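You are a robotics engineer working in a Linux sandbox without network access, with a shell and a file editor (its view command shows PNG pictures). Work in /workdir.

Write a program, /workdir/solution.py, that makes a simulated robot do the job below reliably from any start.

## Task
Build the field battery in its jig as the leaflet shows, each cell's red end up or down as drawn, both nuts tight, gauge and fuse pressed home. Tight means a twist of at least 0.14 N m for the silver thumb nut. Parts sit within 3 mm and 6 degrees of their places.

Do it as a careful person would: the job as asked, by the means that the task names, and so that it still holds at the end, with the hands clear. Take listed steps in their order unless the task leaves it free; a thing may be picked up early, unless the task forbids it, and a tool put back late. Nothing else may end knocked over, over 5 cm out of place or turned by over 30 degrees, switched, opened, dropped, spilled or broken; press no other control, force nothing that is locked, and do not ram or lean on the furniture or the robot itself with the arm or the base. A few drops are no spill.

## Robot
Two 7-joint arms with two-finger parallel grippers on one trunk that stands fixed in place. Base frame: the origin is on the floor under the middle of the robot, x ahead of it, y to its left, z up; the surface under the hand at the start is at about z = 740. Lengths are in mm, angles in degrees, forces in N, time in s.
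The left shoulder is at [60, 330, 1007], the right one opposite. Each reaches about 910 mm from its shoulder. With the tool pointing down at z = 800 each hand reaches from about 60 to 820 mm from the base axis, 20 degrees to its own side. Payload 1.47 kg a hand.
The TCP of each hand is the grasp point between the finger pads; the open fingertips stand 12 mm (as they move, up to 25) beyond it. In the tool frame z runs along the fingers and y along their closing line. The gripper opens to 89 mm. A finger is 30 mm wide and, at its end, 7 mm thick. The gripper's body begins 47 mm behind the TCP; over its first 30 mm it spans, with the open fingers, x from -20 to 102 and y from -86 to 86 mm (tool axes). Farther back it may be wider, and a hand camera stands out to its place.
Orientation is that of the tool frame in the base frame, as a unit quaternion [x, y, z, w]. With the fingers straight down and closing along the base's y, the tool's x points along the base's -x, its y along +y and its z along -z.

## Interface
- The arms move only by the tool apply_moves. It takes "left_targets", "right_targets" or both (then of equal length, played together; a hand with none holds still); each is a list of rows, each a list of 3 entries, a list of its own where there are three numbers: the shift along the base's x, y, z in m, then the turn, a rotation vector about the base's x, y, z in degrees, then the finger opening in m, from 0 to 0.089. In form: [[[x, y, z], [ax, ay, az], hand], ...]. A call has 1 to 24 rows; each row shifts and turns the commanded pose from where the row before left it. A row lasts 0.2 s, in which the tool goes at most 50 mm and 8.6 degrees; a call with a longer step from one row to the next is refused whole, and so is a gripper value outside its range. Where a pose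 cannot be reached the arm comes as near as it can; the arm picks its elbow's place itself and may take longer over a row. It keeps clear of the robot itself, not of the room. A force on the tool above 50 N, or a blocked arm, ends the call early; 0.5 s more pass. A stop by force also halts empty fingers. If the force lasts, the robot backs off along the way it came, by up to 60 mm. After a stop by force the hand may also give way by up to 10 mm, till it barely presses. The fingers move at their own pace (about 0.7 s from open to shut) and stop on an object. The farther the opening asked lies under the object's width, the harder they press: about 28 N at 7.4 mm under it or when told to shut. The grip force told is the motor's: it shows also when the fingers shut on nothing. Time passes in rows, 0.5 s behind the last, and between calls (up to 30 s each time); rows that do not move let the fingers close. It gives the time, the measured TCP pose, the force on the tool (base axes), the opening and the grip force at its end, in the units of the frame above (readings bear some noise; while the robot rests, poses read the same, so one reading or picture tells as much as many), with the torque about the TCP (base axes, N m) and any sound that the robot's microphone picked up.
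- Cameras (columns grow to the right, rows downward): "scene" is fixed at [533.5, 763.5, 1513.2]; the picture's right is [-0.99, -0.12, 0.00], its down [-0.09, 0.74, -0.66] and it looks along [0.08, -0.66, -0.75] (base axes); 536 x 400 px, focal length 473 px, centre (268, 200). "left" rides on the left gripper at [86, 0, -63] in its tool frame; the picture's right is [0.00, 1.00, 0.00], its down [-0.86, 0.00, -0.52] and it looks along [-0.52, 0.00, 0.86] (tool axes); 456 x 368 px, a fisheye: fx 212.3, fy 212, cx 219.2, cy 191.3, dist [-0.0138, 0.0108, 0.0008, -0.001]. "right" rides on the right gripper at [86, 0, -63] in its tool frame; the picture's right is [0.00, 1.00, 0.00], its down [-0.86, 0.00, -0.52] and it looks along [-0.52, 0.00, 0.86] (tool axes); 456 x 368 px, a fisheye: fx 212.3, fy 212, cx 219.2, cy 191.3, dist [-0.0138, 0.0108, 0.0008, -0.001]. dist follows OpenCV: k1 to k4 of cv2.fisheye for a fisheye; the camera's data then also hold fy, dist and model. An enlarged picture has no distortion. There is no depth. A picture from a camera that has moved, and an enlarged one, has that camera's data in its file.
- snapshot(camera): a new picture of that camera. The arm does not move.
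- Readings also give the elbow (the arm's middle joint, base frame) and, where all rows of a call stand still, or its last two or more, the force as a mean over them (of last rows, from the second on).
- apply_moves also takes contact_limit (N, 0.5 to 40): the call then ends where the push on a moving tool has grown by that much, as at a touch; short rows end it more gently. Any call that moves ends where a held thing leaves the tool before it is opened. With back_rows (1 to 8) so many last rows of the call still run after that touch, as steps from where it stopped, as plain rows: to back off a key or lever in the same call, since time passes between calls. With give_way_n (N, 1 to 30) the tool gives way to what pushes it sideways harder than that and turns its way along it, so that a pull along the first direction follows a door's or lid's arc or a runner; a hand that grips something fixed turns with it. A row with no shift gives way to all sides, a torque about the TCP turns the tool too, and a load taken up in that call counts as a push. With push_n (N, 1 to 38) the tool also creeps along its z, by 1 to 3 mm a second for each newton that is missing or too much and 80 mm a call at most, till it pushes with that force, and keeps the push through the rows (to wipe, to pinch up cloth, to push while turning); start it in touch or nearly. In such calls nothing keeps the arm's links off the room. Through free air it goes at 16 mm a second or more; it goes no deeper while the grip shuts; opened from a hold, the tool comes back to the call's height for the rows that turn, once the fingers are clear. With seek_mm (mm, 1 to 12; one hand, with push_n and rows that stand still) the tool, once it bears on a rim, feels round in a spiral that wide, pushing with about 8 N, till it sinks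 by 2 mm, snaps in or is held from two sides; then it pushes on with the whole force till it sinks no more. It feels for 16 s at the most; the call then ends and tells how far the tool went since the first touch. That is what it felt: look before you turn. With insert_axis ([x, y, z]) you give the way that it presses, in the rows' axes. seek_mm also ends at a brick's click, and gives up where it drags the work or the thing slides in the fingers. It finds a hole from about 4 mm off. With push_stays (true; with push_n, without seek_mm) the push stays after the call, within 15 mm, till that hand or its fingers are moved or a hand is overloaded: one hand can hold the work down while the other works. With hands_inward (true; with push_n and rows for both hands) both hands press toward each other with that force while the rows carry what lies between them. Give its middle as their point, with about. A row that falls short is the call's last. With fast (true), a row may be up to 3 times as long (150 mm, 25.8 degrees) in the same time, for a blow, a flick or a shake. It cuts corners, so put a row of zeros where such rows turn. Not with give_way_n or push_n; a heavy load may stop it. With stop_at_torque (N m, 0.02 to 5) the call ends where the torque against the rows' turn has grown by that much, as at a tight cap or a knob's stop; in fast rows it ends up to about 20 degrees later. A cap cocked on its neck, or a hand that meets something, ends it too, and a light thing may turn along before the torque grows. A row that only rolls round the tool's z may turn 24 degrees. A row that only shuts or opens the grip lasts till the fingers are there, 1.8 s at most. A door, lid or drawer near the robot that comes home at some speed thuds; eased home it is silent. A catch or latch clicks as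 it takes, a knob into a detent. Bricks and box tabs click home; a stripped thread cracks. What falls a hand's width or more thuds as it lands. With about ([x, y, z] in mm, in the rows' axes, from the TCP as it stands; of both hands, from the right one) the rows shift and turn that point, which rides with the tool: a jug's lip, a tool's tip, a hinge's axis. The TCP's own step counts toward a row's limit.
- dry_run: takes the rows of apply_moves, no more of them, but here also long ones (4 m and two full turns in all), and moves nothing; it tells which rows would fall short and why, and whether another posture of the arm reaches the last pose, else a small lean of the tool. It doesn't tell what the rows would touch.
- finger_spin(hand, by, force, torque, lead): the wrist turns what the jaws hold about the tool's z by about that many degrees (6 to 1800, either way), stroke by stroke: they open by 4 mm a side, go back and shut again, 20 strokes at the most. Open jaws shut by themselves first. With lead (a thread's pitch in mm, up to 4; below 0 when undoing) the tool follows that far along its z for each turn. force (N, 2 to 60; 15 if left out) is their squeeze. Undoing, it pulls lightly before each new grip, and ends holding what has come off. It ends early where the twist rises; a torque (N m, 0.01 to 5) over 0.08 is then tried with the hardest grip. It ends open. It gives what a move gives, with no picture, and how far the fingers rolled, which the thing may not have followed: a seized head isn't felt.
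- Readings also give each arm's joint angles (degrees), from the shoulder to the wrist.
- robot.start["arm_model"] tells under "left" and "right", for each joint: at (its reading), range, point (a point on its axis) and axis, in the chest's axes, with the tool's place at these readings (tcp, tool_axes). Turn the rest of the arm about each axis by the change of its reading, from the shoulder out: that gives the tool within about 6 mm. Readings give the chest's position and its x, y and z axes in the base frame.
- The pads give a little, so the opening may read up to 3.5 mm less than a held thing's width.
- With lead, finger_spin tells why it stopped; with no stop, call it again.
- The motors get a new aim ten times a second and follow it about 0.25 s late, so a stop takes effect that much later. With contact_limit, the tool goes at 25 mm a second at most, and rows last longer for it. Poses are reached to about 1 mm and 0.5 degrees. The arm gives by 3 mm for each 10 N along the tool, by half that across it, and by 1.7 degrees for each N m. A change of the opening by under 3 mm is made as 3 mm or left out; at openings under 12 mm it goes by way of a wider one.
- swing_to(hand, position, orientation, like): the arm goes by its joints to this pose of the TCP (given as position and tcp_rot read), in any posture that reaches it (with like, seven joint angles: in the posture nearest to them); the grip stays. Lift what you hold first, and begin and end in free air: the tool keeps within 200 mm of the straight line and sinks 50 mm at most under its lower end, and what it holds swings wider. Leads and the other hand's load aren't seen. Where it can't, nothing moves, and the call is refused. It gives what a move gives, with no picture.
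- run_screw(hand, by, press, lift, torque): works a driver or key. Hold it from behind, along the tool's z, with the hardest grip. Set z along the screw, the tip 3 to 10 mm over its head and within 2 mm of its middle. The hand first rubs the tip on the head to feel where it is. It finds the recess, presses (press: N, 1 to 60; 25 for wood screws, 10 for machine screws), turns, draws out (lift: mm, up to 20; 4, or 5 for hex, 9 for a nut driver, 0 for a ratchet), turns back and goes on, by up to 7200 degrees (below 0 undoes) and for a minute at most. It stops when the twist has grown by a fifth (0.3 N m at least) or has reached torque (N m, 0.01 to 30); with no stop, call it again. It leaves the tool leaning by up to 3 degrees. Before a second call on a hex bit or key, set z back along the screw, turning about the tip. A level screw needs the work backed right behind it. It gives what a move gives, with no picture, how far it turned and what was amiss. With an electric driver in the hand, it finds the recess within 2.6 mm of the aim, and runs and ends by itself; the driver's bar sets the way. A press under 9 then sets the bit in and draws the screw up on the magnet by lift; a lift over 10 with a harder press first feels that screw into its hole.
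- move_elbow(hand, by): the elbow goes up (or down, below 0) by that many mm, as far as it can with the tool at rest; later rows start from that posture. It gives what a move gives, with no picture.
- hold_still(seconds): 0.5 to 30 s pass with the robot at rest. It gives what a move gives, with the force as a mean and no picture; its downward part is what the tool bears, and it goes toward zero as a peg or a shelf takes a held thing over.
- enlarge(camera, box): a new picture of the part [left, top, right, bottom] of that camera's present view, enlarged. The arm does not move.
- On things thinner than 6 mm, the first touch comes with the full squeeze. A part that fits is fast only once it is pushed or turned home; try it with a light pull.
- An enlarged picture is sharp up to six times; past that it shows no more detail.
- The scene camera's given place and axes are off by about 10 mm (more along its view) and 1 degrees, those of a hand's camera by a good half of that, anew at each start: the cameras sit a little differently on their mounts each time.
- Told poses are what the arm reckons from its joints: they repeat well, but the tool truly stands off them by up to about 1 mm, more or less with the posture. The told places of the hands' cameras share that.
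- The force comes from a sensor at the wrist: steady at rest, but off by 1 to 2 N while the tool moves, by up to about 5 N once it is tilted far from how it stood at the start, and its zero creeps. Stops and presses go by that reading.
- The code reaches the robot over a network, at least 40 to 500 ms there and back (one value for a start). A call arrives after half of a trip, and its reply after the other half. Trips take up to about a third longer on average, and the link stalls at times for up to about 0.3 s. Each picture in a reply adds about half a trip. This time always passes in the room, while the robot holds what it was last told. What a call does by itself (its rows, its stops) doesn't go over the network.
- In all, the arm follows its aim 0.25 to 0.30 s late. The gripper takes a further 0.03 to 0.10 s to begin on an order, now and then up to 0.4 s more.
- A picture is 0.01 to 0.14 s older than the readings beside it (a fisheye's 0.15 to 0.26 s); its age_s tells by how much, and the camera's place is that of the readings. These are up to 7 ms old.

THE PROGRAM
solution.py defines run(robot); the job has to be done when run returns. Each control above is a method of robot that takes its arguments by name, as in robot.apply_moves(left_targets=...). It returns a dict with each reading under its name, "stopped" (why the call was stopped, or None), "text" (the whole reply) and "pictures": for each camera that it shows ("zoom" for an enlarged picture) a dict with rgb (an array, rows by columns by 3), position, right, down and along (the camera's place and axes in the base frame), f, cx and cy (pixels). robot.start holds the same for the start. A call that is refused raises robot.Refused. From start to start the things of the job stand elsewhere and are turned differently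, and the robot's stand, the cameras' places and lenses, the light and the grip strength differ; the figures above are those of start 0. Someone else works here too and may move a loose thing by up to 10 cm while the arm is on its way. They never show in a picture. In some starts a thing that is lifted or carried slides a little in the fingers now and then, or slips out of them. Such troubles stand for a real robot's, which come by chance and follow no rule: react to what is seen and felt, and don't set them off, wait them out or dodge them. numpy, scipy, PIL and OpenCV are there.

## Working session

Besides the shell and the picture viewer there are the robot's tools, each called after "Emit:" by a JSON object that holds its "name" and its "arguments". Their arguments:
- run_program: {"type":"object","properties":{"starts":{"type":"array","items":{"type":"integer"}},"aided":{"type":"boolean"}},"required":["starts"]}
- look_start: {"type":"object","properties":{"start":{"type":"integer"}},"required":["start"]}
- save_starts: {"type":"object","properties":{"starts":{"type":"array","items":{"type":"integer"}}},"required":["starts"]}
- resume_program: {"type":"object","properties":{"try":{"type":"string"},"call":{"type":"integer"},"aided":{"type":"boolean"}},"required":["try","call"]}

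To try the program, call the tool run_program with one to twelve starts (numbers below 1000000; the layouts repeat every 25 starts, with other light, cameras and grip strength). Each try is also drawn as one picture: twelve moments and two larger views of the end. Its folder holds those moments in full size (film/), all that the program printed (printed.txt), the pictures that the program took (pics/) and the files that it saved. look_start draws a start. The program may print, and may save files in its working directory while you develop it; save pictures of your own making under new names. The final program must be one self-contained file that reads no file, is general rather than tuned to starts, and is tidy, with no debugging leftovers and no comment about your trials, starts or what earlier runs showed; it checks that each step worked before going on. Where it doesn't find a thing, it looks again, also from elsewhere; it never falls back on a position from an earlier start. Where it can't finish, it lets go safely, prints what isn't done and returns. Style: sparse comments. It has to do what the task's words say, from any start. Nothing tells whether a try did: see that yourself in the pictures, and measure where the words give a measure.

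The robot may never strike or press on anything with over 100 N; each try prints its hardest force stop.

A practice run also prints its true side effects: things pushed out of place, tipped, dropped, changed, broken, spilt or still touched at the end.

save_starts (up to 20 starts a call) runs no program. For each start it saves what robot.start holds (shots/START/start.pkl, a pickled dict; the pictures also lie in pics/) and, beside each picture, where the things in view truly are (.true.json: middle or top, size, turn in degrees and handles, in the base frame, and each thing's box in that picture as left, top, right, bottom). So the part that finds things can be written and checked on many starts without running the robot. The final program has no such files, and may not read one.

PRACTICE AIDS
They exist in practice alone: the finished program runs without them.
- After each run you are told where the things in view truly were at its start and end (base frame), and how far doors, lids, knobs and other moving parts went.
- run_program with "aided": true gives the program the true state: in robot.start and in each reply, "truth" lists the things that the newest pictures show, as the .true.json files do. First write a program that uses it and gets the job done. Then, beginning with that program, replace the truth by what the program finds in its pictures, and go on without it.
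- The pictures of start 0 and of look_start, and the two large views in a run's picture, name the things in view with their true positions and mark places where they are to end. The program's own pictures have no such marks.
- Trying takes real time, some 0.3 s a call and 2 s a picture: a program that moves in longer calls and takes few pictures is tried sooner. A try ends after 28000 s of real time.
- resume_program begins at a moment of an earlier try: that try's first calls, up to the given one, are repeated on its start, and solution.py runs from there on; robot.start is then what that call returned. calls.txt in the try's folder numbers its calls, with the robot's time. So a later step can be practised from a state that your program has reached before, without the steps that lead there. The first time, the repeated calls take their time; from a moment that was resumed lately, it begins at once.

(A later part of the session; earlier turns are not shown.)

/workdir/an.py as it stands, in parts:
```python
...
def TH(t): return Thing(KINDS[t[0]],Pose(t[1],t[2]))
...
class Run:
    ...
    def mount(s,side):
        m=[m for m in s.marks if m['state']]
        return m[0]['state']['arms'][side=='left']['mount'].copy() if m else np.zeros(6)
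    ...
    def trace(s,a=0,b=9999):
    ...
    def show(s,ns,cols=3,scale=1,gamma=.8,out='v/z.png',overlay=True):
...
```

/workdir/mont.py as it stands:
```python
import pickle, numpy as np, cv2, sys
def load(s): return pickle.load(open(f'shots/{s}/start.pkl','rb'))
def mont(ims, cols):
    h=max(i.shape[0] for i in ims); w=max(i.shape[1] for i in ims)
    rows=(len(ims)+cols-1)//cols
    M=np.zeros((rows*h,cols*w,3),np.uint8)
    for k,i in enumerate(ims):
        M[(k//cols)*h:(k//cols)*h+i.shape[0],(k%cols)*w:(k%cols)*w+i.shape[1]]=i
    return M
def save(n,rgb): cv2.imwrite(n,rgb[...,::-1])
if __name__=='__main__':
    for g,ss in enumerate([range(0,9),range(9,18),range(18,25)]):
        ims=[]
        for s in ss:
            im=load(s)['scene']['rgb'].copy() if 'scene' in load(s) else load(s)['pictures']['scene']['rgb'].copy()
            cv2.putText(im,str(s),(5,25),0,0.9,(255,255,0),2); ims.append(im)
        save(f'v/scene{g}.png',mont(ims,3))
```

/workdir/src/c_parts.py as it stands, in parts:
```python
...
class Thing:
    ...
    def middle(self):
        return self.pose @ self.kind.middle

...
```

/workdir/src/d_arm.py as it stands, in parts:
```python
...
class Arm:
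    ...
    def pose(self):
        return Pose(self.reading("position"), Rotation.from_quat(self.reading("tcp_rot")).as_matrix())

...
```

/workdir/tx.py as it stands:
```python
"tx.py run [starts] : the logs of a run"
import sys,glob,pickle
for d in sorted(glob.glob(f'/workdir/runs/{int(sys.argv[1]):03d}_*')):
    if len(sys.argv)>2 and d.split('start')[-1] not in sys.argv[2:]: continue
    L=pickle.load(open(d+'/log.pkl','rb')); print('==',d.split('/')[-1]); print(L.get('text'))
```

```bash
cd /workdir; cp -r src v/src_025; python tx.py 25 21 | tail -32 | cut -c1-700; python tx.py 25 7 | tail -9 | cut -c1-600
```

```text
pick cell right 3.2 tilt 30 @153 s0.93/0.4 s0.78/0.5 s0.70/0.4 s0.83/0.4 m1.07 a0.91 m1.12 a0.90 in -4.2 end 0.7 truth 178 
pick cell left 4.2 tilt 20 @180 s0.87/0.4 s0.84/0.4 s0.86/0.3 s0.77/0.5 m0.95 a0.92 m1.12 a0.82 in -3.5 end 0.8 truth 204 
pick cell left 1.6 tilt 10 @206 s0.87/0.6 s0.86/0.6 s0.84/0.6 s0.83/0.6 m0.90 h0.96 h0.94 h0.93 m1.01 a0.94 m1.02 a0.92 in -3.9 end 1.6 truth 243 
pick cell left 5.5 tilt 60 @245 s0.91/0.9 s0.84/1.0 s0.70/0.9 s0.71/0.9 m1.02 h0.95 h0.95 h0.95 m0.96 a0.90 m0.91 a0.85 in -4.3 end 1.8 truth 284 
pick frame left 7.7 tilt 40 @286 s0.98/1.0 s0.95/1.0 s0.95/1.0 s0.93/1.0 m1.00 a0.85 t1.6 m0.99 t0.2 t2.9 m0.99 t2.5 m0.99 t2.2 m0.97 t2.0 m0.97 t0.2 end -0.1 truth 331 
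pick red block left 5.6 tilt 20 @333 s0.96/1.0 s0.91/1.0 s0.90/1.0 s0.82/1.0 m0.98 a0.54 m0.97 a0.56 in -2.5 SEEK [-1.8 -1.7  0. ] end 0.2 truth 355 
pick blue block right 6.1 tilt 30 @357 s0.98/1.0 s0.86/1.0 s0.79/1.0 s0.87/1.0 m0.99 a0.74 m1.02 a0.79 in -3.0 end 1.9 truth 379 
pick black block right 5.3 tilt 10 @381 s0.97/0.8 s0.96/0.8 s0.92/0.8 s0.88/0.8 m0.94 a0.83 m0.96 a0.79 in -3.6 end 0.7 truth 402 
pick lid right 5.9 tilt 20 @404 s0.94/0.4 s0.95/0.9 s0.97/0.9 s0.96/0.9 m0.99 a0.87 t-0.0 t0.4 end 0.0 truth 427 
pick nut left 3.0 tilt 10 @429 s0.93/1.0 s0.53/0.5 s0.47/0.5 
TROUBLE the fingers missed the nut @441 nut2.25 
pick nut left 3.4 tilt 20 @446 s0.91/0.7 s0.80/1.0 s0.77/1.0 s0.84/1.0 m1.12 a0.81 m1.11 a0.83 in 0.2 SEEK [-0.5 -2.8 -0.4] end -0.4 truth 468 
pick nut left 3.7 tilt 30 @470 s0.91/1.0 s0.79/0.5 s0.78/0.4 s0.79/0.6 m1.13 a0.73 m1.16 a0.59 in 0.2 SEEK [-0.7 -2.7 -0.9] end -0.9 truth 492 
nut left 5 110 @494 s0.77/1.0 s0.77/1.0 ran 473 [-1.  2.  0.] 
nut right 0 160 @525 s0.79/1.0 s0.80/1.0 ran 2344 [0. 1. 1.] 
nut left 5 110 @594 s0.77/1.0 s0.78/1.0 ran 2 [1. 1. 2.] wrung 45 0.24 25.9 
nut right 0 160 @625 s0.81/0.5 s0.78/0.5 wrung 54 0.20 26.4 
nut left 5 110 @656 s0.55/1.0 s0.57/1.0 wrung 3 0.27 26.1 
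pick gauge right 4.1 tilt 30 @669 s0.93/1.0 s0.96/1.0 s0.93/1.0 s0.97/1.0 put down m0.98 end -2.4 
pick gauge left 2.9 tilt 20 @691 s0.93/1.0 s0.80/1.0 s0.78/0.4 s0.78/0.2 m1.01 a0.68 m1.01 a0.85 14.1:4/1 14.1:7/3 14.1:9/2 14.1:12/2 14.1:14/3 14.1:15/1 13.9:16/2 13.8:17/0 13.8:17/1 13.6:18/0 13.5:19/1 13.5:20/2 m1.13 a0.78 m1.13 a0.84 14.2:4/1 14.1:6/2 14.1:9/2 14.0:11/2 13.9:14/4 13.9:14/1 13.9:16/2 13.9:16/1 13.9:17/1 13.9:18/0 13.8:19/0 13.8:20/1 m1.14 a0.75 m1.14 a0.85 14.2:3/2 14.1:6/4 14.0:8/3 14.0:11/2 13.9:14/3 13.9:15/2 13.9:16/2 13.9:16/0 13.8:17/0 13.8:19/4 13.8:19/1 
TROUBLE the gauge does not go into its place @767 put down m0.93 end -0.4 
pick gauge left 2.6 tilt 20 @775 s0.89/1.0 s0.83/1.0 s0.79/1.0 s0.78/0.0 m1.00 a0.75 m1.06 a0.86 14.8:4/2 14.8:7/2 14.7:10/3 14.7:12/2 14.7:14/3 14.7:15/2 14.7:16/1 14.7:17/1 14.5:17/1 14.3:18/0 14.3:20/1 m1.00 a0.75 m1.02 a0.80 14.6:4/2 14.5:6/3 14.5:9/3 14.4:12/5 14.4:13/3 14.4:15/1 14.3:16/2 14.3:16/0 14.3:17/1 14.3:18/1 14.3:19/1 m0.99 a0.76 m0.99 a0.86 14.2:3/2 14.2:7/4 14.1:9/2 14.1:11/2 14.0:14/4 14.0:15/2 14.0:15/0 14.0:17/4 14.0:17/1 14.0:18/1 13.9:19/2 
TROUBLE the gauge does not go into its place @847 put down m0.86 end -0.2 
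pick gauge left 2.6 tilt 20 @855 s0.89/1.0 s0.84/1.0 s0.82/1.0 s0.70/0.3 m0.93 a0.76 m0.99 a0.76 14.5:3/1 14.5:7/3 14.5:9/2 14.5:12/4 14.5:14/3 14.5:14/1 14.5:16/1 14.3:17/0 14.2:17/0 14.0:17/0 13.9:19/2 m0.87 a0.72 m0.94 a0.76 14.1:3/2 14.1:6/3 14.0:9/3 14.0:11/3 13.9:14/4 13.9:14/1 13.8:16/3 13.8:17/1 13.8:18/2 13.8:18/1 13.8:19/1 m0.87 a0.73 m0.92 a0.85 14.2:4/2 14.2:6/2 14.1:9/3 14.0:12/3 14.0:13/1 13.9:15/2 13.9:16/3 13.9:17/2 13.9:17/1 13.9:18/1 13.9:20/3 
TROUBLE the gauge does not go into its place @927 put down m0.79 >0.93 SLID [-0.1  0.1 -0.5] [ 0. -5. -0.] end 0.1 
pick gauge left 2.6 tilt 20 @935 s0.89/1.0 s0.81/1.0 s0.85/1.0 s0.83/0.3 m1.02 a0.80 m1.08 a0.83 14.5:4/2 14.5:7/2 14.5:10/4 14.5:12/3 14.5:14/4 14.5:15/1 14.4:16/2 14.4:16/0 14.4:17/0 8.6:16/1 8.6:15/2 8.6:16/3 8.5:16/0 8.5:17/0 8.5:18/1 8.4:19/0 8.4:20/1 m0.85 a0.73 m0.92 a0.80 10.5:-0/0 8.8:2/0 8.8:5/0 8.7:8/2 8.6:11/2 8.6:13/2 8.6:15/3 8.5:16/2 8.5:17/2 8.4:17/1 8.4:18/1 8.4:18/1 8.4:19/1 m0.88 a0.80 m0.93 a0.75 10.7:-0/0 8.8:2/1 8.8:6/1 8.7:9/2 8.6:11/0 8.6:13/1 8.5:15/3 8.5:16/4 8.5:16/1 8.5:17/0 8.5:18/0 8.4:19/3 
TROUBLE the gauge does not go into its place @1016 put down m0.74 >0.99 SLID [-0.2  0.3 -2.1] [ 0. -3. -0.] end -0.5 
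pick gauge left 2.6 tilt 20 @1024 s0.88/1.0 s0.83/1.0 s0.84/1.0 s0.81/0.3 m1.02 a0.62 m1.04 a0.59 11.8:2/1 11.7:6/1 11.7:9/3 11.7:11/2 11.7:13/1 11.6:15/2 11.5:16/3 11.5:16/0 11.5:17/1 11.3:18/1 11.3:19/2 m1.01 a0.60 m1.05 a0.54 11.5:1/0 11.4:5/1 11.4:8/1 11.3:11/3 11.3:13/4 11.3:15/2 11.3:15/0 11.3:16/1 11.2:17/1 11.2:18/2 11.2:19/1 m0.96 a0.63 m1.07 a0.81 11.4:2/0 11.3:6/1 11.3:8/1 11.2:11/3 11.2:13/2 11.1:15/3 11.1:16/2 11.1:16/1 11.1:17/1 11.1:18/2 11.1:19/1 11.1:20/1 
TROUBLE the gauge does not go into its place @1097 put down m0.87 end 0.1 
pick gauge left 2.6 tilt 20 @1105 s0.91/1.0 s0.78/1.0 s0.84/1.0 s0.77/0.2 m1.05 a0.65 m1.08 a0.82 11.9:2/0 11.9:6/1 11.8:8/1 11.8:12/3 11.8:13/2 11.8:15/2 11.8:17/2 11.8:17/1 11.8:17/1 11.8:18/1 11.7:19/1 11.5:19/0 m1.01 a0.76 m1.03 a0.78 11.3:2/0 11.3:6/1 11.2:8/0 11.2:12/4 11.2:13/1 11.2:15/2 11.2:16/2 11.2:16/0 11.2:17/1 11.1:18/1 11.0:19/2 m1.00 a0.72 m1.00 a0.85 11.4:1/0 11.4:5/2 11.3:8/2 11.3:10/3 11.2:12/2 11.2:15/3 11.2:15/0 11.2:17/1 11.2:17/0 11.1:19/2 11.1:20/1 
TROUBLE the gauge does not go into its place @1178 
GAVE UP the gauge does not go into its place @1178 put down m0.81 end -0.2 
pick black block right 4.9 tilt 0 @358 s0.97/0.8 s0.90/0.8 s0.90/0.8 s0.85/0.8 m1.01 a0.93 m1.01 a0.74 in -3.4 end 0.9 truth 379 
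pick lid right 5.3 tilt 10 @381 s0.95/0.9 s0.87/1.0 s0.88/1.0 s0.91/1.0 m1.05 a0.89 t0.0 t-0.1 end -0.8 truth 404 
pick nut right 2.5 tilt 10 @406 s0.92/0.8 s0.72/0.9 s0.73/0.8 s0.79/0.8 m1.01 a0.89 m1.07 a0.88 in -3.7 end 0.4 truth 427 
pick nut left 4.1 tilt 40 @429 s0.93/1.0 s0.73/0.9 s0.70/0.8 s0.73/0.9 m1.17 a0.67 m1.23 a0.70 in -3.6 end 0.1 truth 452 
nut right 0 160 @454 s0.66/0.9 s0.67/1.0 ran 1800 [ 1.  0. -0.] 
nut right 0 160 @515 s0.66/0.9 s0.64/1.0 ran 2880 [-0. -5.  2.] 
nut right 0 160 @595 s0.73/0.4 s0.71/0.3 ran 498 [ 0.  0. -0.] wrung 60 0.20 26.2 
nut right 0 160 @642 s0.75/0.2 s0.74/0.3 wrung 159 0.07 26.1 wrung 159 0.18 25.4 
GAVE UP the nut is not between the fingers @766 
```

```bash
cd /workdir; cat dev.py | head -60; cat t12.py; python - <<'E'
from an import *
r=Run(25,1); r.trace(1,30)
E
```

```text
import glob,pickle,sys,os,json,time
for f in sorted(glob.glob('/workdir/src/*.py')): exec(compile(open(f).read(),f,'exec'))
def log(*a): print(*a,end=' ')
def note(*a): pass
from mont import mont,save,load
np.set_printoptions(precision=2,suppress=True,linewidth=200)
def rundir(n,s=''): return glob.glob(f'/workdir/runs/{n:03d}*{s}')[0] if s=='' else f'/workdir/runs/{n:03d}_start{s}'
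def getlog(n,s=''): return pickle.load(open(rundir(n,s)+'/log.pkl','rb'))
def draw(view,things,scale=2,covers=(),gamma=1,label=None):
    im=cv2.resize((255*(view.rgb/255.)**gamma).astype(np.uint8),None,fx=scale,fy=scale,interpolation=cv2.INTER_CUBIC)
    for t in things:
        P,uv,n=visible_edges(view,t,covers)
        for u in uv: cv2.circle(im,tuple(np.round(((u+.5)*scale-.5)*8).astype(int)),5,(0,255,255),-1,cv2.LINE_AA,3)
    if label: cv2.putText(im,label,(3,14),0,.5,(255,255,0),1)
    return im
def ortho(view,pose,xr,yr,res=0.25):
    xs=np.arange(xr[0],xr[1],res); ys=np.arange(yr[1],yr[0],-res)
    G=np.stack(np.meshgrid(xs,ys),-1); G=np.concatenate([G,0*G[...,:1]],-1)
    return cv2.remap(view.rgb,view.project(pose@G).astype(np.float32),None,cv2.INTER_CUBIC)
from ds import *
NAMES={'lithium cell':CELL,'orange frame':FRAME,'red contact block':RED,'blue contact block':BLUE,'black contact block':BLACK,'pack lid':LID,'silver thumb nut':NUT,'pack fuse':FUSE}
def things_of(T):
    out=[]
    for t in T:
        k=NAMES[t['name']]; rest=UPRIGHT if t['tilt']<30 else OVERTURNED if t['tilt']>150 else ON_SIDE if k is FUSE else ON_END
        out.append(Thing(k,k.resting(rest,*t['centre'][:2],t['yaw'],t['foot_top_z'][0])))
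    return out
def desc(p):
    if p is None: return 'NONE'
    P=[s.part@p.grasp.hold for s in p.stops]
    return f"{p.arm.side[0]}{p.cost:.1f}:"+'>'.join(f"t{norm(p.arm.attitude(q)[0]):.0f}w{p.arm.attitude(q)[1]:.0f}o{s.opening-p.grasp.width:.0f}" for q,s in zip(P,p.stops))
if __name__=='__main__':
  for s in map(int,sys.argv[1:]):
    class R: start=load(s)
    arms=[Arm(Link(R),x) for x in('left','right')]; J=flat(*JT[s][:2],740,(JT[s]+(-102.7,))[2])
    loose=things_of(truth(s)); fixed=[Thing(JIG,J),Thing(LEAFLET,J@Pose([10,132,0],rot([-30,0,0])))]
    seats=[(CELL,flat(x,y,8)) for x,y in CUPS[0:2]+CUPS[4:6]]+[(CELL,Pose([x,y,73],OVERTURNED)) for x,y in CUPS[2:4]+CUPS[6:8]]
    seats+=[(FRAME,flat(0,0,60)),(RED,flat(-54,0,73)),(BLUE,flat(0,0,73)),(BLACK,flat(54,0,73)),(LID,flat(0,0,87)),(NUT,flat(-86,0,96)),(NUT,flat(86,0,96)),(FUSE,flat(-36,0,97))]
    out=f'{s}'; t0=time.time()
    for k,seat in seats:
        goal=Thing(k,J@seat); c=[t for t in loose if t.kind is k]; c.sort(key=lambda t:(-round(t.pose.R[2,2]*goal.pose.R[2,2]),norm(t.middle-J.p))); t=c[0]; loose.remove(t)
        a,b=pick_station(t,fixed+loose),place_station(goal,fixed+loose)
        p=cheapest(arms,grasps(t),[a,b])
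        out+=f' {k.name[:4]} '+desc(p)
        if p is None:
            p=cheapest(arms,grasps(t),[a]); q=cheapest(arms,grasps(goal),[b]); out+=f'({desc(p)}|{desc(q)})'
        fixed.append(goal)
    print(out,round(time.time()-t0))
1 swing r 0 d=0.0,0.0,0.0 w=0 g=0  > 419.6,-300.6,1079.8 F=0.0,0.2,-0.3 M=-0.04,-0.02,-0.03 w=88.7 g=0.1 
2 apply r 3 d=0.0,0.0,0.0 w=0 g=89  > 419.8,-300.3,1079.9 F=0.2,-0.2,-0.4 M=0.02,0.01,0.00 w=88.7 g=0.0 
3 snapshot
4 swing l 0 d=0.0,0.0,0.0 w=0 g=0  > 419.3,300.1,1079.4 F=0.6,-0.3,0.1 M=0.06,0.10,0.03 w=88.7 g=0.2 
5 apply l 3 d=0.0,0.0,0.0 w=0 g=89  > 419.4,300.2,1079.6 F=0.6,-0.2,0.1 M=0.06,0.10,0.03 w=88.7 g=0.0 
6 snapshot
7 apply l 14 d=-169.3,299.9,-29.5 w=58 g=89  > 250.6,599.4,1050.3 F=0.1,0.0,0.1 M=0.00,0.02,0.00 w=88.7 g=0.0 
8 apply r 24 d=147.9,578.2,-155.5 w=133 g=89  > 567.9,278.0,924.2 F=0.2,0.0,0.3 M=-0.03,0.03,0.03 w=88.7 g=0.1 
9 apply r 1 d=0.0,0.0,0.0 w=0 g=89  > 567.9,278.1,924.3 F=0.2,-0.2,0.3 M=0.00,0.02,0.02 w=88.7 g=0.0 
10 enlarge
11 apply r 24 d=-129.8,77.7,-2.0 w=147 g=89  > 437.2,356.6,921.8 F=0.1,-0.2,-0.2 M=0.02,-0.02,0.01 w=88.7 g=0.1 
12 apply r 5 d=-5.7,3.4,-0.1 w=7 g=89  > 431.0,360.2,922.2 F=0.2,-0.2,-0.6 M=0.03,-0.05,0.01 w=88.7 g=0.1 
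13 enlarge
14 apply r 19 d=0.4,15.9,1.4 w=97 g=89  > 432.6,376.4,923.1 F=0.0,-0.4,0.1 M=0.04,0.00,0.03 w=88.7 g=0.0 
15 enlarge
16 apply r 11 d=94.6,-111.2,-15.0 w=50 g=89  > 526.6,264.6,908.1 F=0.6,-0.5,-0.1 M=0.05,0.05,0.07 w=88.7 g=0.1 
17 enlarge
18 snapshot
19 apply r 10 d=-167.3,-19.4,74.4 w=31 g=89  > 359.5,245.7,982.1 F=0.0,-0.4,0.0 M=0.06,0.00,0.00 w=88.7 g=0.1 
20 enlarge
21 apply r 10 d=-107.5,91.2,-6.2 w=37 g=89  > 265.1,326.7,976.5 F=-0.3,0.0,-0.3 M=0.01,-0.04,-0.01 w=88.7 g=0.0 
22 apply r 5 d=-90.6,-119.5,120.0 w=0 g=89  > 249.5,307.1,996.6 F=0.1,-0.2,0.1 M=0.01,0.02,0.00 w=88.7 g=0.1 
23 swing_to REFUSED swing_to was refused: it found no way there; nothing moved
  -- end
24 apply r 24 d=0.5,-907.1,53.4 w=135 g=89  > 249.9,306.1,995.9 F=0.1,-0.1,-0.3 M=0.02,-0.02,0.00 w=88.7 g=0.0 
25 apply r 4 d=0.0,0.0,0.0 w=0 g=89  > 249.9,306.1,995.8 F=0.1,0.1,-0.4 M=-0.01,-0.02,-0.03 w=88.7 g=0.0 
26 apply r 5 d=-89.9,-120.1,119.9 w=0 g=89  > 249.9,306.1,995.9 F=0.2,0.0,-0.3 M=0.01,0.00,-0.01 w=88.7 g=0.1 
27 swing r 0 d=0.0,0.0,0.0 w=0 g=0  > 102.5,-571.5,1170.3 F=-0.2,0.3,-0.2 M=-0.05,-0.03,-0.01 w=88.7 g=0.0 
28 apply r 7 d=147.5,-28.5,-120.3 w=0 g=89  > 250.2,-600.3,1049.2 F=-0.2,0.0,-0.3 M=0.00,-0.03,-0.01 w=88.7 g=0.0 
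```

```bash
cd /workdir; python - <<'E'
from an import *
r=Run(25,21); r.trace(494,526); r.trace(594,612); r.trace(691,716)
print([n for n in r.V if 440<n<770])
E
```

```text
494 apply l 2 d=-0.1,0.0,26.5 w=0 g=29  > 683.6,-105.2,898.3 F=0.4,0.2,0.3 M=-0.04,0.07,-0.02 w=29.2 g=0.1 
  -- step15
495 apply l 10 d=41.9,168.0,-3.7 w=28 g=34  > 725.5,63.6,894.1 F=0.5,0.0,0.2 M=-0.01,0.07,-0.01 w=34.4 g=0.1 
496 enlarge
497 apply l 3 d=-0.8,-2.6,-9.6 w=0 g=34 {'contact_limit': 5} > 725.8,60.7,884.7 F=0.4,0.3,0.3 M=-0.05,0.07,0.00 w=34.4 g=0.0 
498 enlarge
499 apply l 3 d=0.1,-0.3,-19.0 w=0 g=34 {'contact_limit': 5} > 724.9,60.7,865.0 F=0.4,0.1,0.3 M=-0.02,0.07,-0.01 w=34.4 g=0.0 
500 apply l 1 d=0.0,0.0,0.0 w=0 g=30  > 724.9,60.6,865.1 F=0.5,0.2,0.2 M=-0.02,0.08,-0.01 w=30.4 g=0.1 
501 apply l 10 d=0.1,0.1,0.4 w=55 g=30  > 725.1,60.8,866.0 F=0.4,0.1,0.2 M=-0.02,0.07,0.00 w=30.4 g=0.0 
502 apply l 1 d=0.0,0.0,0.0 w=0 g=16  > 725.2,61.1,866.1 F=0.4,0.6,0.4 M=0.00,0.07,0.01 w=20.8 g=10.0 
503 apply l 14 d=-0.1,-0.6,-0.4 w=110 g=16 {'stop_at_torque': 0.09} > 726.0,63.0,865.7 F=1.1,4.4,1.2 M=0.06,0.10,0.02 w=20.8 g=10.4 
504 apply l 1 d=0.0,0.0,0.0 w=0 g=30  > 725.1,60.1,865.9 F=0.6,0.4,0.1 M=-0.05,0.09,-0.01 w=30.4 g=0.0 
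505 apply l 17 d=0.1,0.5,-0.1 w=110 g=30  > 725.1,60.3,865.5 F=0.5,0.3,0.2 M=-0.05,0.08,0.00 w=30.4 g=0.0 
506 apply l 1 d=0.0,0.0,0.0 w=0 g=16  > 724.9,60.6,865.5 F=-1.1,1.6,0.4 M=-0.02,0.10,0.01 w=20.8 g=9.6 
507 apply l 14 d=-0.1,-0.4,-0.1 w=110 g=16 {'stop_at_torque': 0.09} > 726.0,63.4,865.2 F=0.2,3.8,0.4 M=0.09,0.09,-0.02 w=20.8 g=9.9 
508 apply l 1 d=0.0,0.0,0.0 w=0 g=30  > 726.0,63.5,865.4 F=0.6,0.1,0.3 M=-0.01,0.10,-0.01 w=30.4 g=0.1 
509 apply l 17 d=-0.8,-2.9,0.5 w=110 g=30  > 724.2,56.5,865.8 F=0.6,0.0,0.3 M=-0.01,0.10,0.01 w=30.4 g=0.1 
510 apply l 1 d=0.0,0.0,0.0 w=0 g=16  > 724.5,58.6,865.8 F=-0.9,3.1,0.7 M=0.00,0.09,0.00 w=20.8 g=9.9 
511 apply l 14 d=0.5,1.6,-0.3 w=110 g=16 {'stop_at_torque': 0.09} > 727.1,65.2,865.3 F=0.1,7.7,0.6 M=0.18,0.10,0.02 w=20.8 g=10.3 
512 apply l 1 d=0.0,0.0,0.0 w=0 g=30  > 726.9,65.4,865.1 F=0.8,0.1,0.3 M=-0.01,0.12,-0.01 w=30.4 g=0.1 
513 apply l 17 d=-1.8,-4.7,0.5 w=110 g=30  > 722.7,53.9,865.6 F=-0.2,0.8,0.0 M=-0.01,0.13,0.01 w=30.4 g=0.4 
514 apply l 1 d=0.0,0.0,0.0 w=0 g=16  > 723.2,56.9,866.5 F=-1.5,5.0,1.9 M=0.11,0.19,0.06 w=20.8 g=10.3 
515 apply l 14 d=1.8,3.3,-1.0 w=110 g=16 {'stop_at_torque': 0.09} > 726.7,63.6,865.7 F=0.9,8.3,0.8 M=0.14,0.12,-0.01 w=20.8 g=10.5 
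516 apply l 1 d=0.0,0.0,0.0 w=0 g=30  > 727.4,63.0,865.3 F=0.5,-0.1,0.4 M=0.01,0.08,0.00 w=30.4 g=0.1 
517 apply l 17 d=-1.7,-2.9,0.2 w=110 g=30  > 723.8,54.7,864.5 F=0.6,2.4,0.5 M=0.06,0.12,0.00 w=30.8 g=1.2 
518 apply l 1 d=0.0,0.0,0.0 w=0 g=16  > 723.2,57.0,865.5 F=-1.5,5.4,1.6 M=0.16,0.23,0.02 w=20.8 g=10.2 
519 apply l 14 d=1.8,3.2,0.0 w=110 g=16 {'stop_at_torque': 0.09} > 724.0,60.8,865.7 F=-0.6,1.8,0.4 M=0.06,0.14,-0.01 w=20.8 g=10.3 stopped in row 5 (left hand): the torque grew by the amount asked; the
520 apply l 3 d=0.0,0.0,0.0 w=0 g=16  > 724.0,60.8,865.7 F=-1.1,2.1,0.9 M=0.05,0.15,-0.01 w=20.8 g=10.4 
521 apply l 11 d=0.0,0.0,5.0 w=0 g=16 {'contact_limit': 2} > 724.0,60.8,865.7 F=-0.7,2.2,0.5 M=0.04,0.10,0.00 w=20.8 g=10.0 stopped in row 5 (left hand): the force on the tool changed by as much
522 apply l 1 d=0.0,0.0,0.0 w=0 g=16  > 724.2,60.7,865.8 F=-1.9,2.2,1.2 M=0.11,0.21,0.02 w=20.8 g=10.2 
523 apply l 1 d=0.0,0.0,0.0 w=0 g=34  > 725.3,60.0,865.8 F=0.4,0.1,0.2 M=-0.02,0.07,0.00 w=34.4 g=0.0 
524 apply l 3 d=0.9,-0.3,-0.1 w=22 g=34  > 726.0,59.5,865.5 F=0.8,0.0,0.3 M=0.00,0.13,0.00 w=34.4 g=0.0 
525 apply l 2 d=0.6,-0.6,28.8 w=0 g=34  > 726.3,59.5,894.6 F=0.7,0.0,0.0 M=0.00,0.11,-0.01 w=34.4 g=0.1 
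526 apply l 24 d=-476.1,540.5,155.6 w=72 g=34  > 249.5,599.0,1050.5 F=0.5,-0.3,0.3 M=0.04,0.06,0.00 w=34.4 g=0.1 
594 apply r 2 d=-0.1,0.0,28.5 w=0 g=34  > 687.7,-104.4,893.0 F=-0.2,0.4,0.4 M=-0.06,-0.01,0.01 w=33.6 g=0.0 
595 apply r 22 d=-437.5,-495.4,157.0 w=70 g=34  > 250.7,-600.6,1049.7 F=0.1,0.6,0.4 M=-0.09,0.03,0.01 w=33.6 g=0.1 
596 apply l 24 d=475.4,-539.4,-155.9 w=72 g=34  > 725.1,60.1,894.6 F=0.3,0.0,0.6 M=0.00,0.05,0.00 w=34.4 g=0.1 
597 enlarge
598 apply l 3 d=-0.1,0.1,-9.7 w=0 g=34 {'contact_limit': 5} > 724.2,60.2,885.1 F=0.4,0.0,0.2 M=-0.01,0.06,0.02 w=34.4 g=0.0 
599 enlarge
600 apply l 3 d=-0.0,-0.1,-19.1 w=0 g=34 {'contact_limit': 5} > 724.1,59.7,867.0 F=0.3,0.5,1.1 M=-0.03,0.08,-0.01 w=34.4 g=0.0 stopped in row 3 (left hand): the force on the tool changed by as much
601 apply l 1 d=0.0,0.0,0.0 w=0 g=30  > 724.0,59.5,867.2 F=0.0,-0.1,1.4 M=-0.05,0.09,0.00 w=30.4 g=0.3 
602 apply l 10 d=0.8,0.8,-1.3 w=55 g=30  > 725.2,61.4,867.6 F=1.0,1.9,4.1 M=0.05,0.14,-0.04 w=30.8 g=0.9 
603 apply l 1 d=0.0,0.0,0.0 w=0 g=16  > 724.9,61.7,867.7 F=1.2,1.7,4.4 M=0.05,0.14,-0.06 w=21.1 g=12.6 
604 apply l 14 d=-0.5,-1.4,-2.1 w=110 g=16 {'stop_at_torque': 0.09} > 724.5,61.4,867.8 F=1.1,0.7,1.8 M=0.03,0.14,-0.02 w=21.1 g=12.5 stopped in row 2 (left hand): the torque grew by the amount asked; the
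605 apply l 1 d=0.0,0.0,0.0 w=0 g=30  > 725.0,61.6,867.8 F=0.5,-0.1,0.7 M=-0.02,0.12,-0.01 w=30.4 g=0.1 
606 apply l 4 d=0.2,-1.0,-2.0 w=2 g=30  > 725.8,61.1,867.7 F=0.3,1.1,3.5 M=0.05,0.11,-0.02 w=30.8 g=0.4 
607 apply l 1 d=0.0,0.0,0.0 w=0 g=0  > 725.3,62.0,868.0 F=0.2,1.8,4.1 M=0.05,0.12,-0.02 w=20.8 g=25.7 
608 apply l 1 d=-0.8,-0.8,-2.0 w=3 g=0  > 725.2,61.9,868.0 F=0.2,3.7,6.8 M=0.19,0.24,0.07 w=20.8 g=25.7 
609 apply l 1 d=-0.4,-1.4,-2.2 w=4 g=0  > 726.0,61.7,868.0 F=0.7,4.3,8.9 M=0.10,0.08,0.04 w=20.8 g=25.8 
610 apply l 1 d=-1.1,-1.2,-2.3 w=3 g=0  > 725.9,61.6,867.9 F=1.9,5.2,10.9 M=0.09,0.19,0.07 w=20.8 g=26.1 
611 apply l 1 d=-1.0,-1.2,-2.2 w=3 g=0  > 726.0,61.6,867.9 F=1.9,5.9,12.8 M=0.18,0.08,0.06 w=20.8 g=25.7 
612 apply l 1 d=-1.1,-1.2,-2.2 w=3 g=0  > 726.0,61.6,867.9 F=2.6,8.0,15.0 M=0.24,0.07,0.05 w=20.8 g=26.0 
691 apply r 7 d=-0.0,0.0,125.8 w=0 g=56  > 545.6,-7.6,898.3 F=0.8,-0.4,2.1 M=-0.10,0.14,0.07 w=55.9 g=0.0 
692 apply r 24 d=-296.0,-592.6,152.2 w=141 g=56  > 249.3,-599.8,1051.0 F=-0.1,0.7,0.4 M=-0.09,0.02,0.00 w=55.9 g=0.1 
693 apply r 1 d=0.0,0.0,0.0 w=0 g=56  > 249.3,-599.8,1051.0 F=0.1,0.7,0.6 M=-0.10,0.04,0.00 w=55.9 g=0.1 
694 apply l 24 d=296.1,-601.8,-153.2 w=141 g=56  > 546.8,-1.7,897.2 F=0.1,0.4,0.5 M=-0.02,0.00,0.00 w=55.9 g=0.1 
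695 enlarge
696 apply l 6 d=-0.5,-0.5,-105.1 w=1 g=56 {'contact_limit': 6} > 546.3,-2.7,791.9 F=-0.1,0.5,0.6 M=-0.05,-0.02,0.01 w=55.9 g=0.1 
697 enlarge
698 apply l 4 d=-1.1,-0.4,-17.9 w=0 g=56 {'contact_limit': 6} > 545.5,-3.0,774.4 F=0.1,0.5,0.5 M=-0.04,0.01,-0.01 w=55.9 g=0.0 
699 enlarge
700 apply l 4 d=-0.4,0.0,-1.1 w=0 g=56 {'contact_limit': 6} > 545.5,-2.9,773.3 F=0.2,0.5,0.4 M=-0.06,0.02,-0.01 w=55.9 g=0.1 
701 apply l 3 d=-0.2,0.0,-2.1 w=0 g=56 {'contact_limit': 3} > 544.4,-3.2,771.1 F=0.1,0.2,0.6 M=-0.01,0.00,0.00 w=55.9 g=0.0 
702 apply l 1 d=0.0,0.0,0.0 w=0 g=28  > 544.5,-3.2,771.2 F=0.1,0.2,0.6 M=0.00,0.00,0.00 w=40.0 g=26.0 
703 apply l 2 d=0.0,0.0,0.0 w=0 g=28  > 544.5,-3.2,771.2 F=0.0,0.3,0.6 M=-0.03,-0.02,0.00 w=40.0 g=26.0 
704 enlarge
705 apply l 3 d=0.0,0.0,20.0 w=0 g=28  > 544.9,-3.1,791.2 F=0.1,0.4,0.4 M=-0.04,0.01,0.00 w=40.0 g=26.3 
706 apply l 6 d=0.3,-0.1,108.1 w=0 g=28  > 544.2,-2.8,899.4 F=0.1,0.3,0.4 M=-0.02,0.00,0.00 w=40.0 g=26.2 
707 apply l 16 d=154.4,-35.9,-0.0 w=75 g=28  > 699.0,-39.0,899.2 F=-0.1,0.1,0.5 M=-0.03,0.00,0.00 w=40.0 g=25.6 
708 enlarge
709 apply l 4 d=-0.3,-0.4,-17.9 w=1 g=28 {'contact_limit': 6} > 698.5,-39.3,881.1 F=0.1,0.2,0.2 M=-0.03,0.02,0.00 w=40.0 g=25.9 
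710 enlarge
711 apply l 1 d=-0.7,-0.3,-2.0 w=1 g=28  > 698.4,-39.8,879.9 F=0.5,0.3,2.0 M=-0.01,0.02,-0.01 w=40.0 g=26.1 
712 apply l 3 d=0.0,0.0,0.0 w=0 g=28  > 698.4,-39.8,879.9 F=0.1,0.4,3.1 M=0.00,0.02,-0.01 w=40.0 g=25.9 
713 apply l 4 d=0.0,0.0,-3.0 w=0 g=28  > 698.5,-39.9,879.9 F=-1.0,1.1,5.5 M=0.03,0.07,0.00 w=40.0 g=26.1 
714 apply l 4 d=-0.3,0.2,-3.0 w=0 g=28  > 698.6,-40.1,879.9 F=-2.5,1.8,8.7 M=0.11,0.13,0.02 w=40.0 g=25.6 
715 apply l 4 d=-0.7,0.4,-3.0 w=0 g=28  > 698.6,-40.0,879.9 F=-1.1,1.7,12.2 M=0.13,0.11,-0.01 w=40.0 g=25.5 
716 apply l 4 d=-0.3,0.3,-2.9 w=0 g=28  > 698.6,-40.1,879.9 F=-1.3,1.2,14.6 M=0.17,0.12,0.01 w=40.0 g=26.2 
[444, 446, 448, 450, 452, 457, 461, 463, 468, 472, 474, 476, 481, 485, 487, 492, 496, 498, 528, 530, 597, 599, 629, 631, 659, 661, 673, 675, 677, 682, 686, 695, 697, 699, 704, 708, 710, 729, 731, 750, 752]
```

```bash
cd /workdir; python - <<'E'
from an import *
r=Run(25,21); r.show([677,686,695,704,710,448,450,498,599],3,1)
for s in (1,5,6,7,8,11,15,20,21,23):
    try: r=Run(25,s); print(s,r.mount('left').round(2),r.mount('right').round(2))
    except Exception as e: print(s,e)
E
```

```text
1 [0. 0. 0. 0. 0. 0.] [-4.38  1.87  1.83  0.29  0.45  0.19]
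5 [-6.57  3.01  5.57  0.95 -0.51  0.14] [ 1.38  2.   -0.38  0.85  0.04  0.16]
6 [-3.24  5.37 -2.89  0.29 -0.59  0.48] [ 1.32  1.95 -1.85  0.06  0.07  0.38]
7 [ 3.17  0.71  3.23 -0.28 -0.54  0.04] [-7.77 -1.3  -6.35  0.2  -0.43  0.44]
8 [ 1.88  3.25 -8.67  0.59 -0.38 -0.25] [ 1.07 -1.5  -5.4  -0.08  0.03  0.24]
11 [-2.69  2.91  0.45  0.11 -1.27  0.87] [ 4.88 -0.46  5.17  0.14  0.13  0.49]
15 [ 1.46 -0.18 -8.88 -0.2   0.22  0.  ] [0.07 5.17 4.31 0.13 0.12 0.18]
20 [ 1.46  2.56  2.66 -0.45 -0.04 -1.02] [ 0.9  -2.35  3.47  0.43 -0.03 -0.44]
21 [ 0.99 -3.33 -1.64 -0.75 -0.52 -0.64] [-4.99 -3.75 -7.01  0.04 -0.51 -0.32]
23 [-5.18  0.45 -3.96 -0.41 -0.32  0.92] [ 0.84  1.88 -5.04 -0.03 -0.21  0.15]
```

View /workdir/v/z.png

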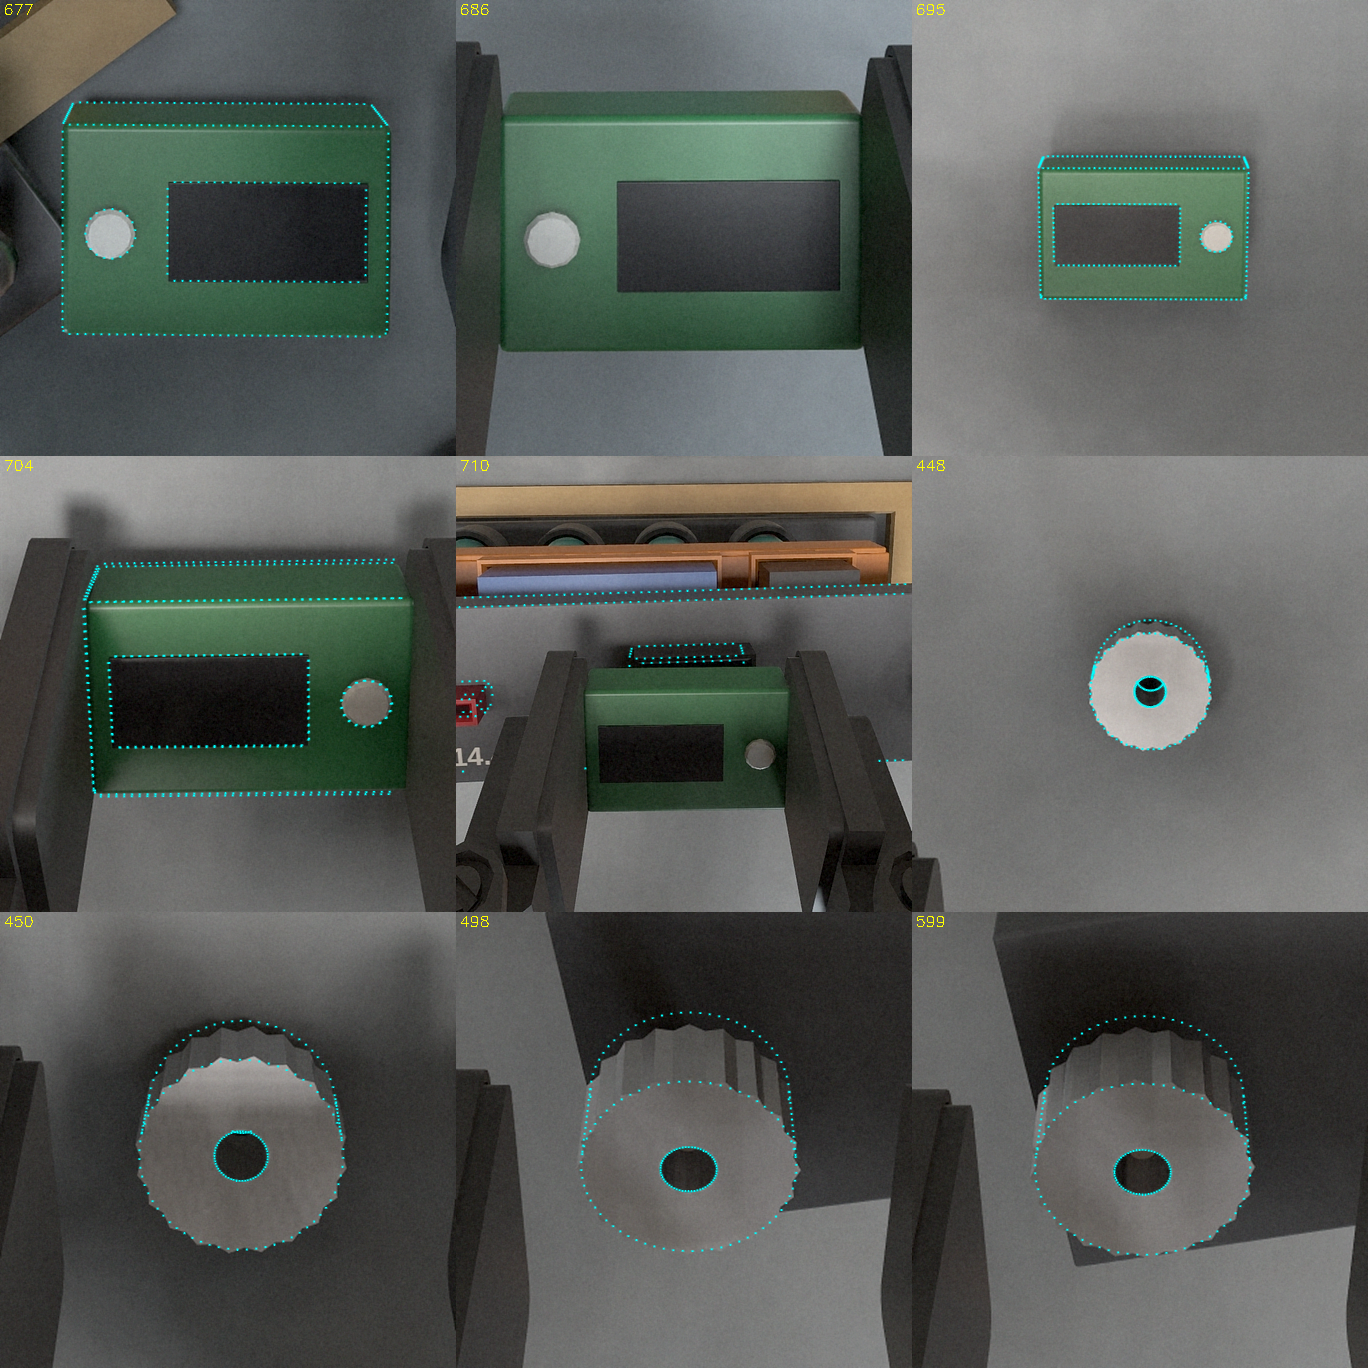

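```bash
cd /workdir; python - <<'E'
from an import *
r=Run(25,21)
for n in (450,498,710):
    print(n)
    for t in r.calls[n]['reply']['truth']: print('  ',{k:v for k,v in t.items() if k not in('box',)})
    for f in r.fits:
        if n in f['views']: t=TH(f['after']); print('  fit',t.kind.name,t.middle.round(2),round(t.pose.yaw,1),f['slack'])
E
```

```text
450
   {'name': 'lithium cell', 'centre': [734.0, 29.0, 780.0], 'size': [18.0, 18.0, 65.0], 'yaw': 4.0, 'tilt': 0, 'foot_top_z': [748.0, 813.0]}
   {'name': 'lithium cell', 'centre': [703.0, 36.0, 780.0], 'size': [18.0, 18.0, 65.0], 'yaw': 128.0, 'tilt': 0, 'foot_top_z': [748.0, 813.0]}
   {'name': 'lithium cell', 'centre': [696.0, 1.0, 780.0], 'size': [18.0, 18.0, 65.0], 'yaw': -102.0, 'tilt': 180, 'foot_top_z': [748.0, 813.0]}
   {'name': 'lithium cell', 'centre': [680.0, -69.0, 780.0], 'size': [18.0, 18.0, 65.0], 'yaw': 36.0, 'tilt': 180, 'foot_top_z': [748.0, 813.0]}
   {'name': 'lithium cell', 'centre': [718.0, -41.0, 780.0], 'size': [18.0, 18.0, 65.0], 'yaw': 178.0, 'tilt': 0, 'foot_top_z': [748.0, 813.0]}
   {'name': 'lithium cell', 'centre': [688.0, -34.0, 780.0], 'size': [18.0, 18.0, 65.0], 'yaw': -92.0, 'tilt': 0, 'foot_top_z': [748.0, 813.0]}
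   {'name': 'lithium cell', 'centre': [710.0, -77.0, 780.0], 'size': [18.0, 18.0, 65.0], 'yaw': -100.0, 'tilt': 180, 'foot_top_z': [748.0, 813.0]}
   {'name': 'lithium cell', 'centre': [726.0, -6.0, 780.0], 'size': [18.0, 18.0, 65.0], 'yaw': -88.0, 'tilt': 180, 'foot_top_z': [748.0, 813.0]}
   {'name': 'orange frame', 'centre': [707.0, -20.0, 809.0], 'size': [189.0, 58.0, 18.0], 'yaw': 77.0, 'tilt': 0, 'foot_top_z': [800.0, 818.0]}
   {'name': 'red contact block', 'centre': [719.0, 33.0, 820.0], 'size': [23.0, 52.0, 14.0], 'yaw': 77.0, 'tilt': 0, 'foot_top_z': [813.0, 827.0]}
   {'name': 'blue contact block', 'centre': [706.0, -20.0, 820.0], 'size': [59.0, 52.0, 14.0], 'yaw': -103.0, 'tilt': 0, 'foot_top_z': [813.0, 827.0]}
   {'name': 'black contact block', 'centre': [695.0, -72.0, 820.0], 'size': [23.0, 52.0, 14.0], 'yaw': 77.0, 'tilt': 0, 'foot_top_z': [813.0, 827.0]}
   {'name': 'pack lid', 'centre': [707.0, -21.0, 836.0], 'size': [196.0, 44.0, 18.0], 'yaw': -102.0, 'tilt': 0, 'foot_top_z': [827.0, 845.0]}
   {'name': 'silver thumb nut', 'centre': [768.0, 121.0, 746.0], 'size': [22.0, 21.0, 12.0], 'yaw': 93.0, 'tilt': 0, 'foot_top_z': [740.0, 752.0]}
   {'name': 'silver thumb nut', 'centre': [808.0, 199.0, 746.0], 'size': [22.0, 21.0, 12.0], 'yaw': -1.0, 'tilt': 0, 'foot_top_z': [740.0, 752.0]}
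   {'name': 'pack fuse', 'centre': [666.0, -308.0, 743.0], 'size': [19.0, 6.0, 20.0], 'yaw': 57.0, 'tilt': 90, 'foot_top_z': [740.0, 745.0]}
  fit nut [808.02 195.91 745.89] -102.6 (5, 5, 0, 0, 0, 5)
498
   {'name': 'lithium cell', 'centre': [734.0, 29.0, 780.0], 'size': [18.0, 18.0, 65.0], 'yaw': 4.0, 'tilt': 0, 'foot_top_z': [748.0, 813.0]}
   {'name': 'lithium cell', 'centre': [703.0, 35.0, 780.0], 'size': [18.0, 18.0, 65.0], 'yaw': 128.0, 'tilt': 0, 'foot_top_z': [748.0, 813.0]}
   {'name': 'lithium cell', 'centre': [695.0, 1.0, 780.0], 'size': [18.0, 18.0, 65.0], 'yaw': -102.0, 'tilt': 180, 'foot_top_z': [748.0, 813.0]}
   {'name': 'lithium cell', 'centre': [679.0, -70.0, 780.0], 'size': [18.0, 18.0, 65.0], 'yaw': 36.0, 'tilt': 180, 'foot_top_z': [748.0, 813.0]}
   {'name': 'lithium cell', 'centre': [718.0, -41.0, 780.0], 'size': [18.0, 18.0, 65.0], 'yaw': 178.0, 'tilt': 0, 'foot_top_z': [748.0, 813.0]}
   {'name': 'lithium cell', 'centre': [688.0, -35.0, 780.0], 'size': [18.0, 18.0, 65.0], 'yaw': -92.0, 'tilt': 0, 'foot_top_z': [748.0, 813.0]}
   {'name': 'lithium cell', 'centre': [710.0, -77.0, 780.0], 'size': [18.0, 18.0, 65.0], 'yaw': -101.0, 'tilt': 180, 'foot_top_z': [748.0, 813.0]}
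   {'name': 'lithium cell', 'centre': [726.0, -7.0, 780.0], 'size': [18.0, 18.0, 65.0], 'yaw': -88.0, 'tilt': 180, 'foot_top_z': [748.0, 813.0]}
   {'name': 'orange frame', 'centre': [706.0, -21.0, 809.0], 'size': [189.0, 58.0, 18.0], 'yaw': 77.0, 'tilt': 0, 'foot_top_z': [800.0, 818.0]}
   {'name': 'red contact block', 'centre': [718.0, 32.0, 820.0], 'size': [23.0, 52.0, 14.0], 'yaw': 77.0, 'tilt': 0, 'foot_top_z': [813.0, 827.0]}
   {'name': 'blue contact block', 'centre': [706.0, -20.0, 820.0], 'size': [59.0, 52.0, 14.0], 'yaw': -103.0, 'tilt': 0, 'foot_top_z': [813.0, 827.0]}
   {'name': 'black contact block', 'centre': [694.0, -73.0, 820.0], 'size': [23.0, 52.0, 14.0], 'yaw': 77.0, 'tilt': 0, 'foot_top_z': [813.0, 827.0]}
   {'name': 'pack lid', 'centre': [706.0, -21.0, 836.0], 'size': [196.0, 44.0, 18.0], 'yaw': -103.0, 'tilt': 0, 'foot_top_z': [827.0, 845.0]}
   {'name': 'silver thumb nut', 'centre': [687.0, -105.0, 847.0], 'size': [22.0, 21.0, 12.0], 'yaw': 135.0, 'tilt': 0, 'foot_top_z': [841.0, 853.0]}
   {'name': 'silver thumb nut', 'centre': [725.0, 63.0, 848.0], 'size': [22.0, 21.0, 12.0], 'yaw': -4.0, 'tilt': 0, 'foot_top_z': [842.0, 854.0]}
   {'name': 'pack fuse', 'centre': [666.0, -308.0, 743.0], 'size': [19.0, 6.0, 20.0], 'yaw': 57.0, 'tilt': 90, 'foot_top_z': [740.0, 745.0]}
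  fit nut [724.98  60.42 847.5 ] -102.6 (5, 5, 0, 0, 0, 5)
710
   {'name': 'lithium cell', 'centre': [735.0, 32.0, 786.0], 'size': [18.0, 18.0, 65.0], 'yaw': 0.0, 'tilt': 2, 'foot_top_z': [753.0, 819.0]}
   {'name': 'lithium cell', 'centre': [704.0, 39.0, 786.0], 'size': [18.0, 18.0, 65.0], 'yaw': 131.0, 'tilt': 2, 'foot_top_z': [753.0, 819.0]}
   {'name': 'lithium cell', 'centre': [696.0, 4.0, 785.0], 'size': [18.0, 18.0, 65.0], 'yaw': -102.0, 'tilt': 178, 'foot_top_z': [752.0, 817.0]}
   {'name': 'lithium cell', 'centre': [680.0, -66.0, 782.0], 'size': [18.0, 18.0, 65.0], 'yaw': 36.0, 'tilt': 178, 'foot_top_z': [749.0, 815.0]}
   {'name': 'lithium cell', 'centre': [719.0, -38.0, 783.0], 'size': [18.0, 18.0, 65.0], 'yaw': 178.0, 'tilt': 2, 'foot_top_z': [751.0, 816.0]}
   {'name': 'lithium cell', 'centre': [688.0, -31.0, 783.0], 'size': [18.0, 18.0, 65.0], 'yaw': -91.0, 'tilt': 2, 'foot_top_z': [751.0, 816.0]}
   {'name': 'lithium cell', 'centre': [711.0, -73.0, 782.0], 'size': [18.0, 18.0, 65.0], 'yaw': -101.0, 'tilt': 178, 'foot_top_z': [749.0, 815.0]}
   {'name': 'lithium cell', 'centre': [727.0, -3.0, 785.0], 'size': [18.0, 18.0, 65.0], 'yaw': -89.0, 'tilt': 178, 'foot_top_z': [752.0, 818.0]}
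   {'name': 'orange frame', 'centre': [707.0, -17.0, 812.0], 'size': [189.0, 58.0, 18.0], 'yaw': 77.0, 'tilt': 2, 'foot_top_z': [800.0, 825.0]}
   {'name': 'red contact block', 'centre': [719.0, 34.0, 825.0], 'size': [23.0, 52.0, 14.0], 'yaw': 77.0, 'tilt': 2, 'foot_top_z': [818.0, 833.0]}
   {'name': 'blue contact block', 'centre': [707.0, -18.0, 824.0], 'size': [59.0, 52.0, 14.0], 'yaw': -102.0, 'tilt': 2, 'foot_top_z': [815.0, 832.0]}
   {'name': 'black contact block', 'centre': [695.0, -71.0, 822.0], 'size': [23.0, 52.0, 14.0], 'yaw': 77.0, 'tilt': 4, 'foot_top_z': [814.0, 829.0]}
   {'name': 'pack lid', 'centre': [707.0, -19.0, 841.0], 'size': [196.0, 44.0, 18.0], 'yaw': -102.0, 'tilt': 4, 'foot_top_z': [826.0, 856.0]}
   {'name': 'silver thumb nut', 'centre': [688.0, -103.0, 843.0], 'size': [22.0, 21.0, 12.0], 'yaw': -90.0, 'tilt': 2, 'foot_top_z': [836.0, 849.0]}
   {'name': 'silver thumb nut', 'centre': [725.0, 65.0, 853.0], 'size': [22.0, 21.0, 12.0], 'yaw': -17.0, 'tilt': 2, 'foot_top_z': [847.0, 860.0]}
   {'name': 'pack fuse', 'centre': [666.0, -308.0, 743.0], 'size': [19.0, 6.0, 20.0], 'yaw': 57.0, 'tilt': 90, 'foot_top_z': [740.0, 745.0]}
  fit lid [704.96 -21.17 831.55] -100.9 (2, 2, 0, 0, 0, 1)
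```

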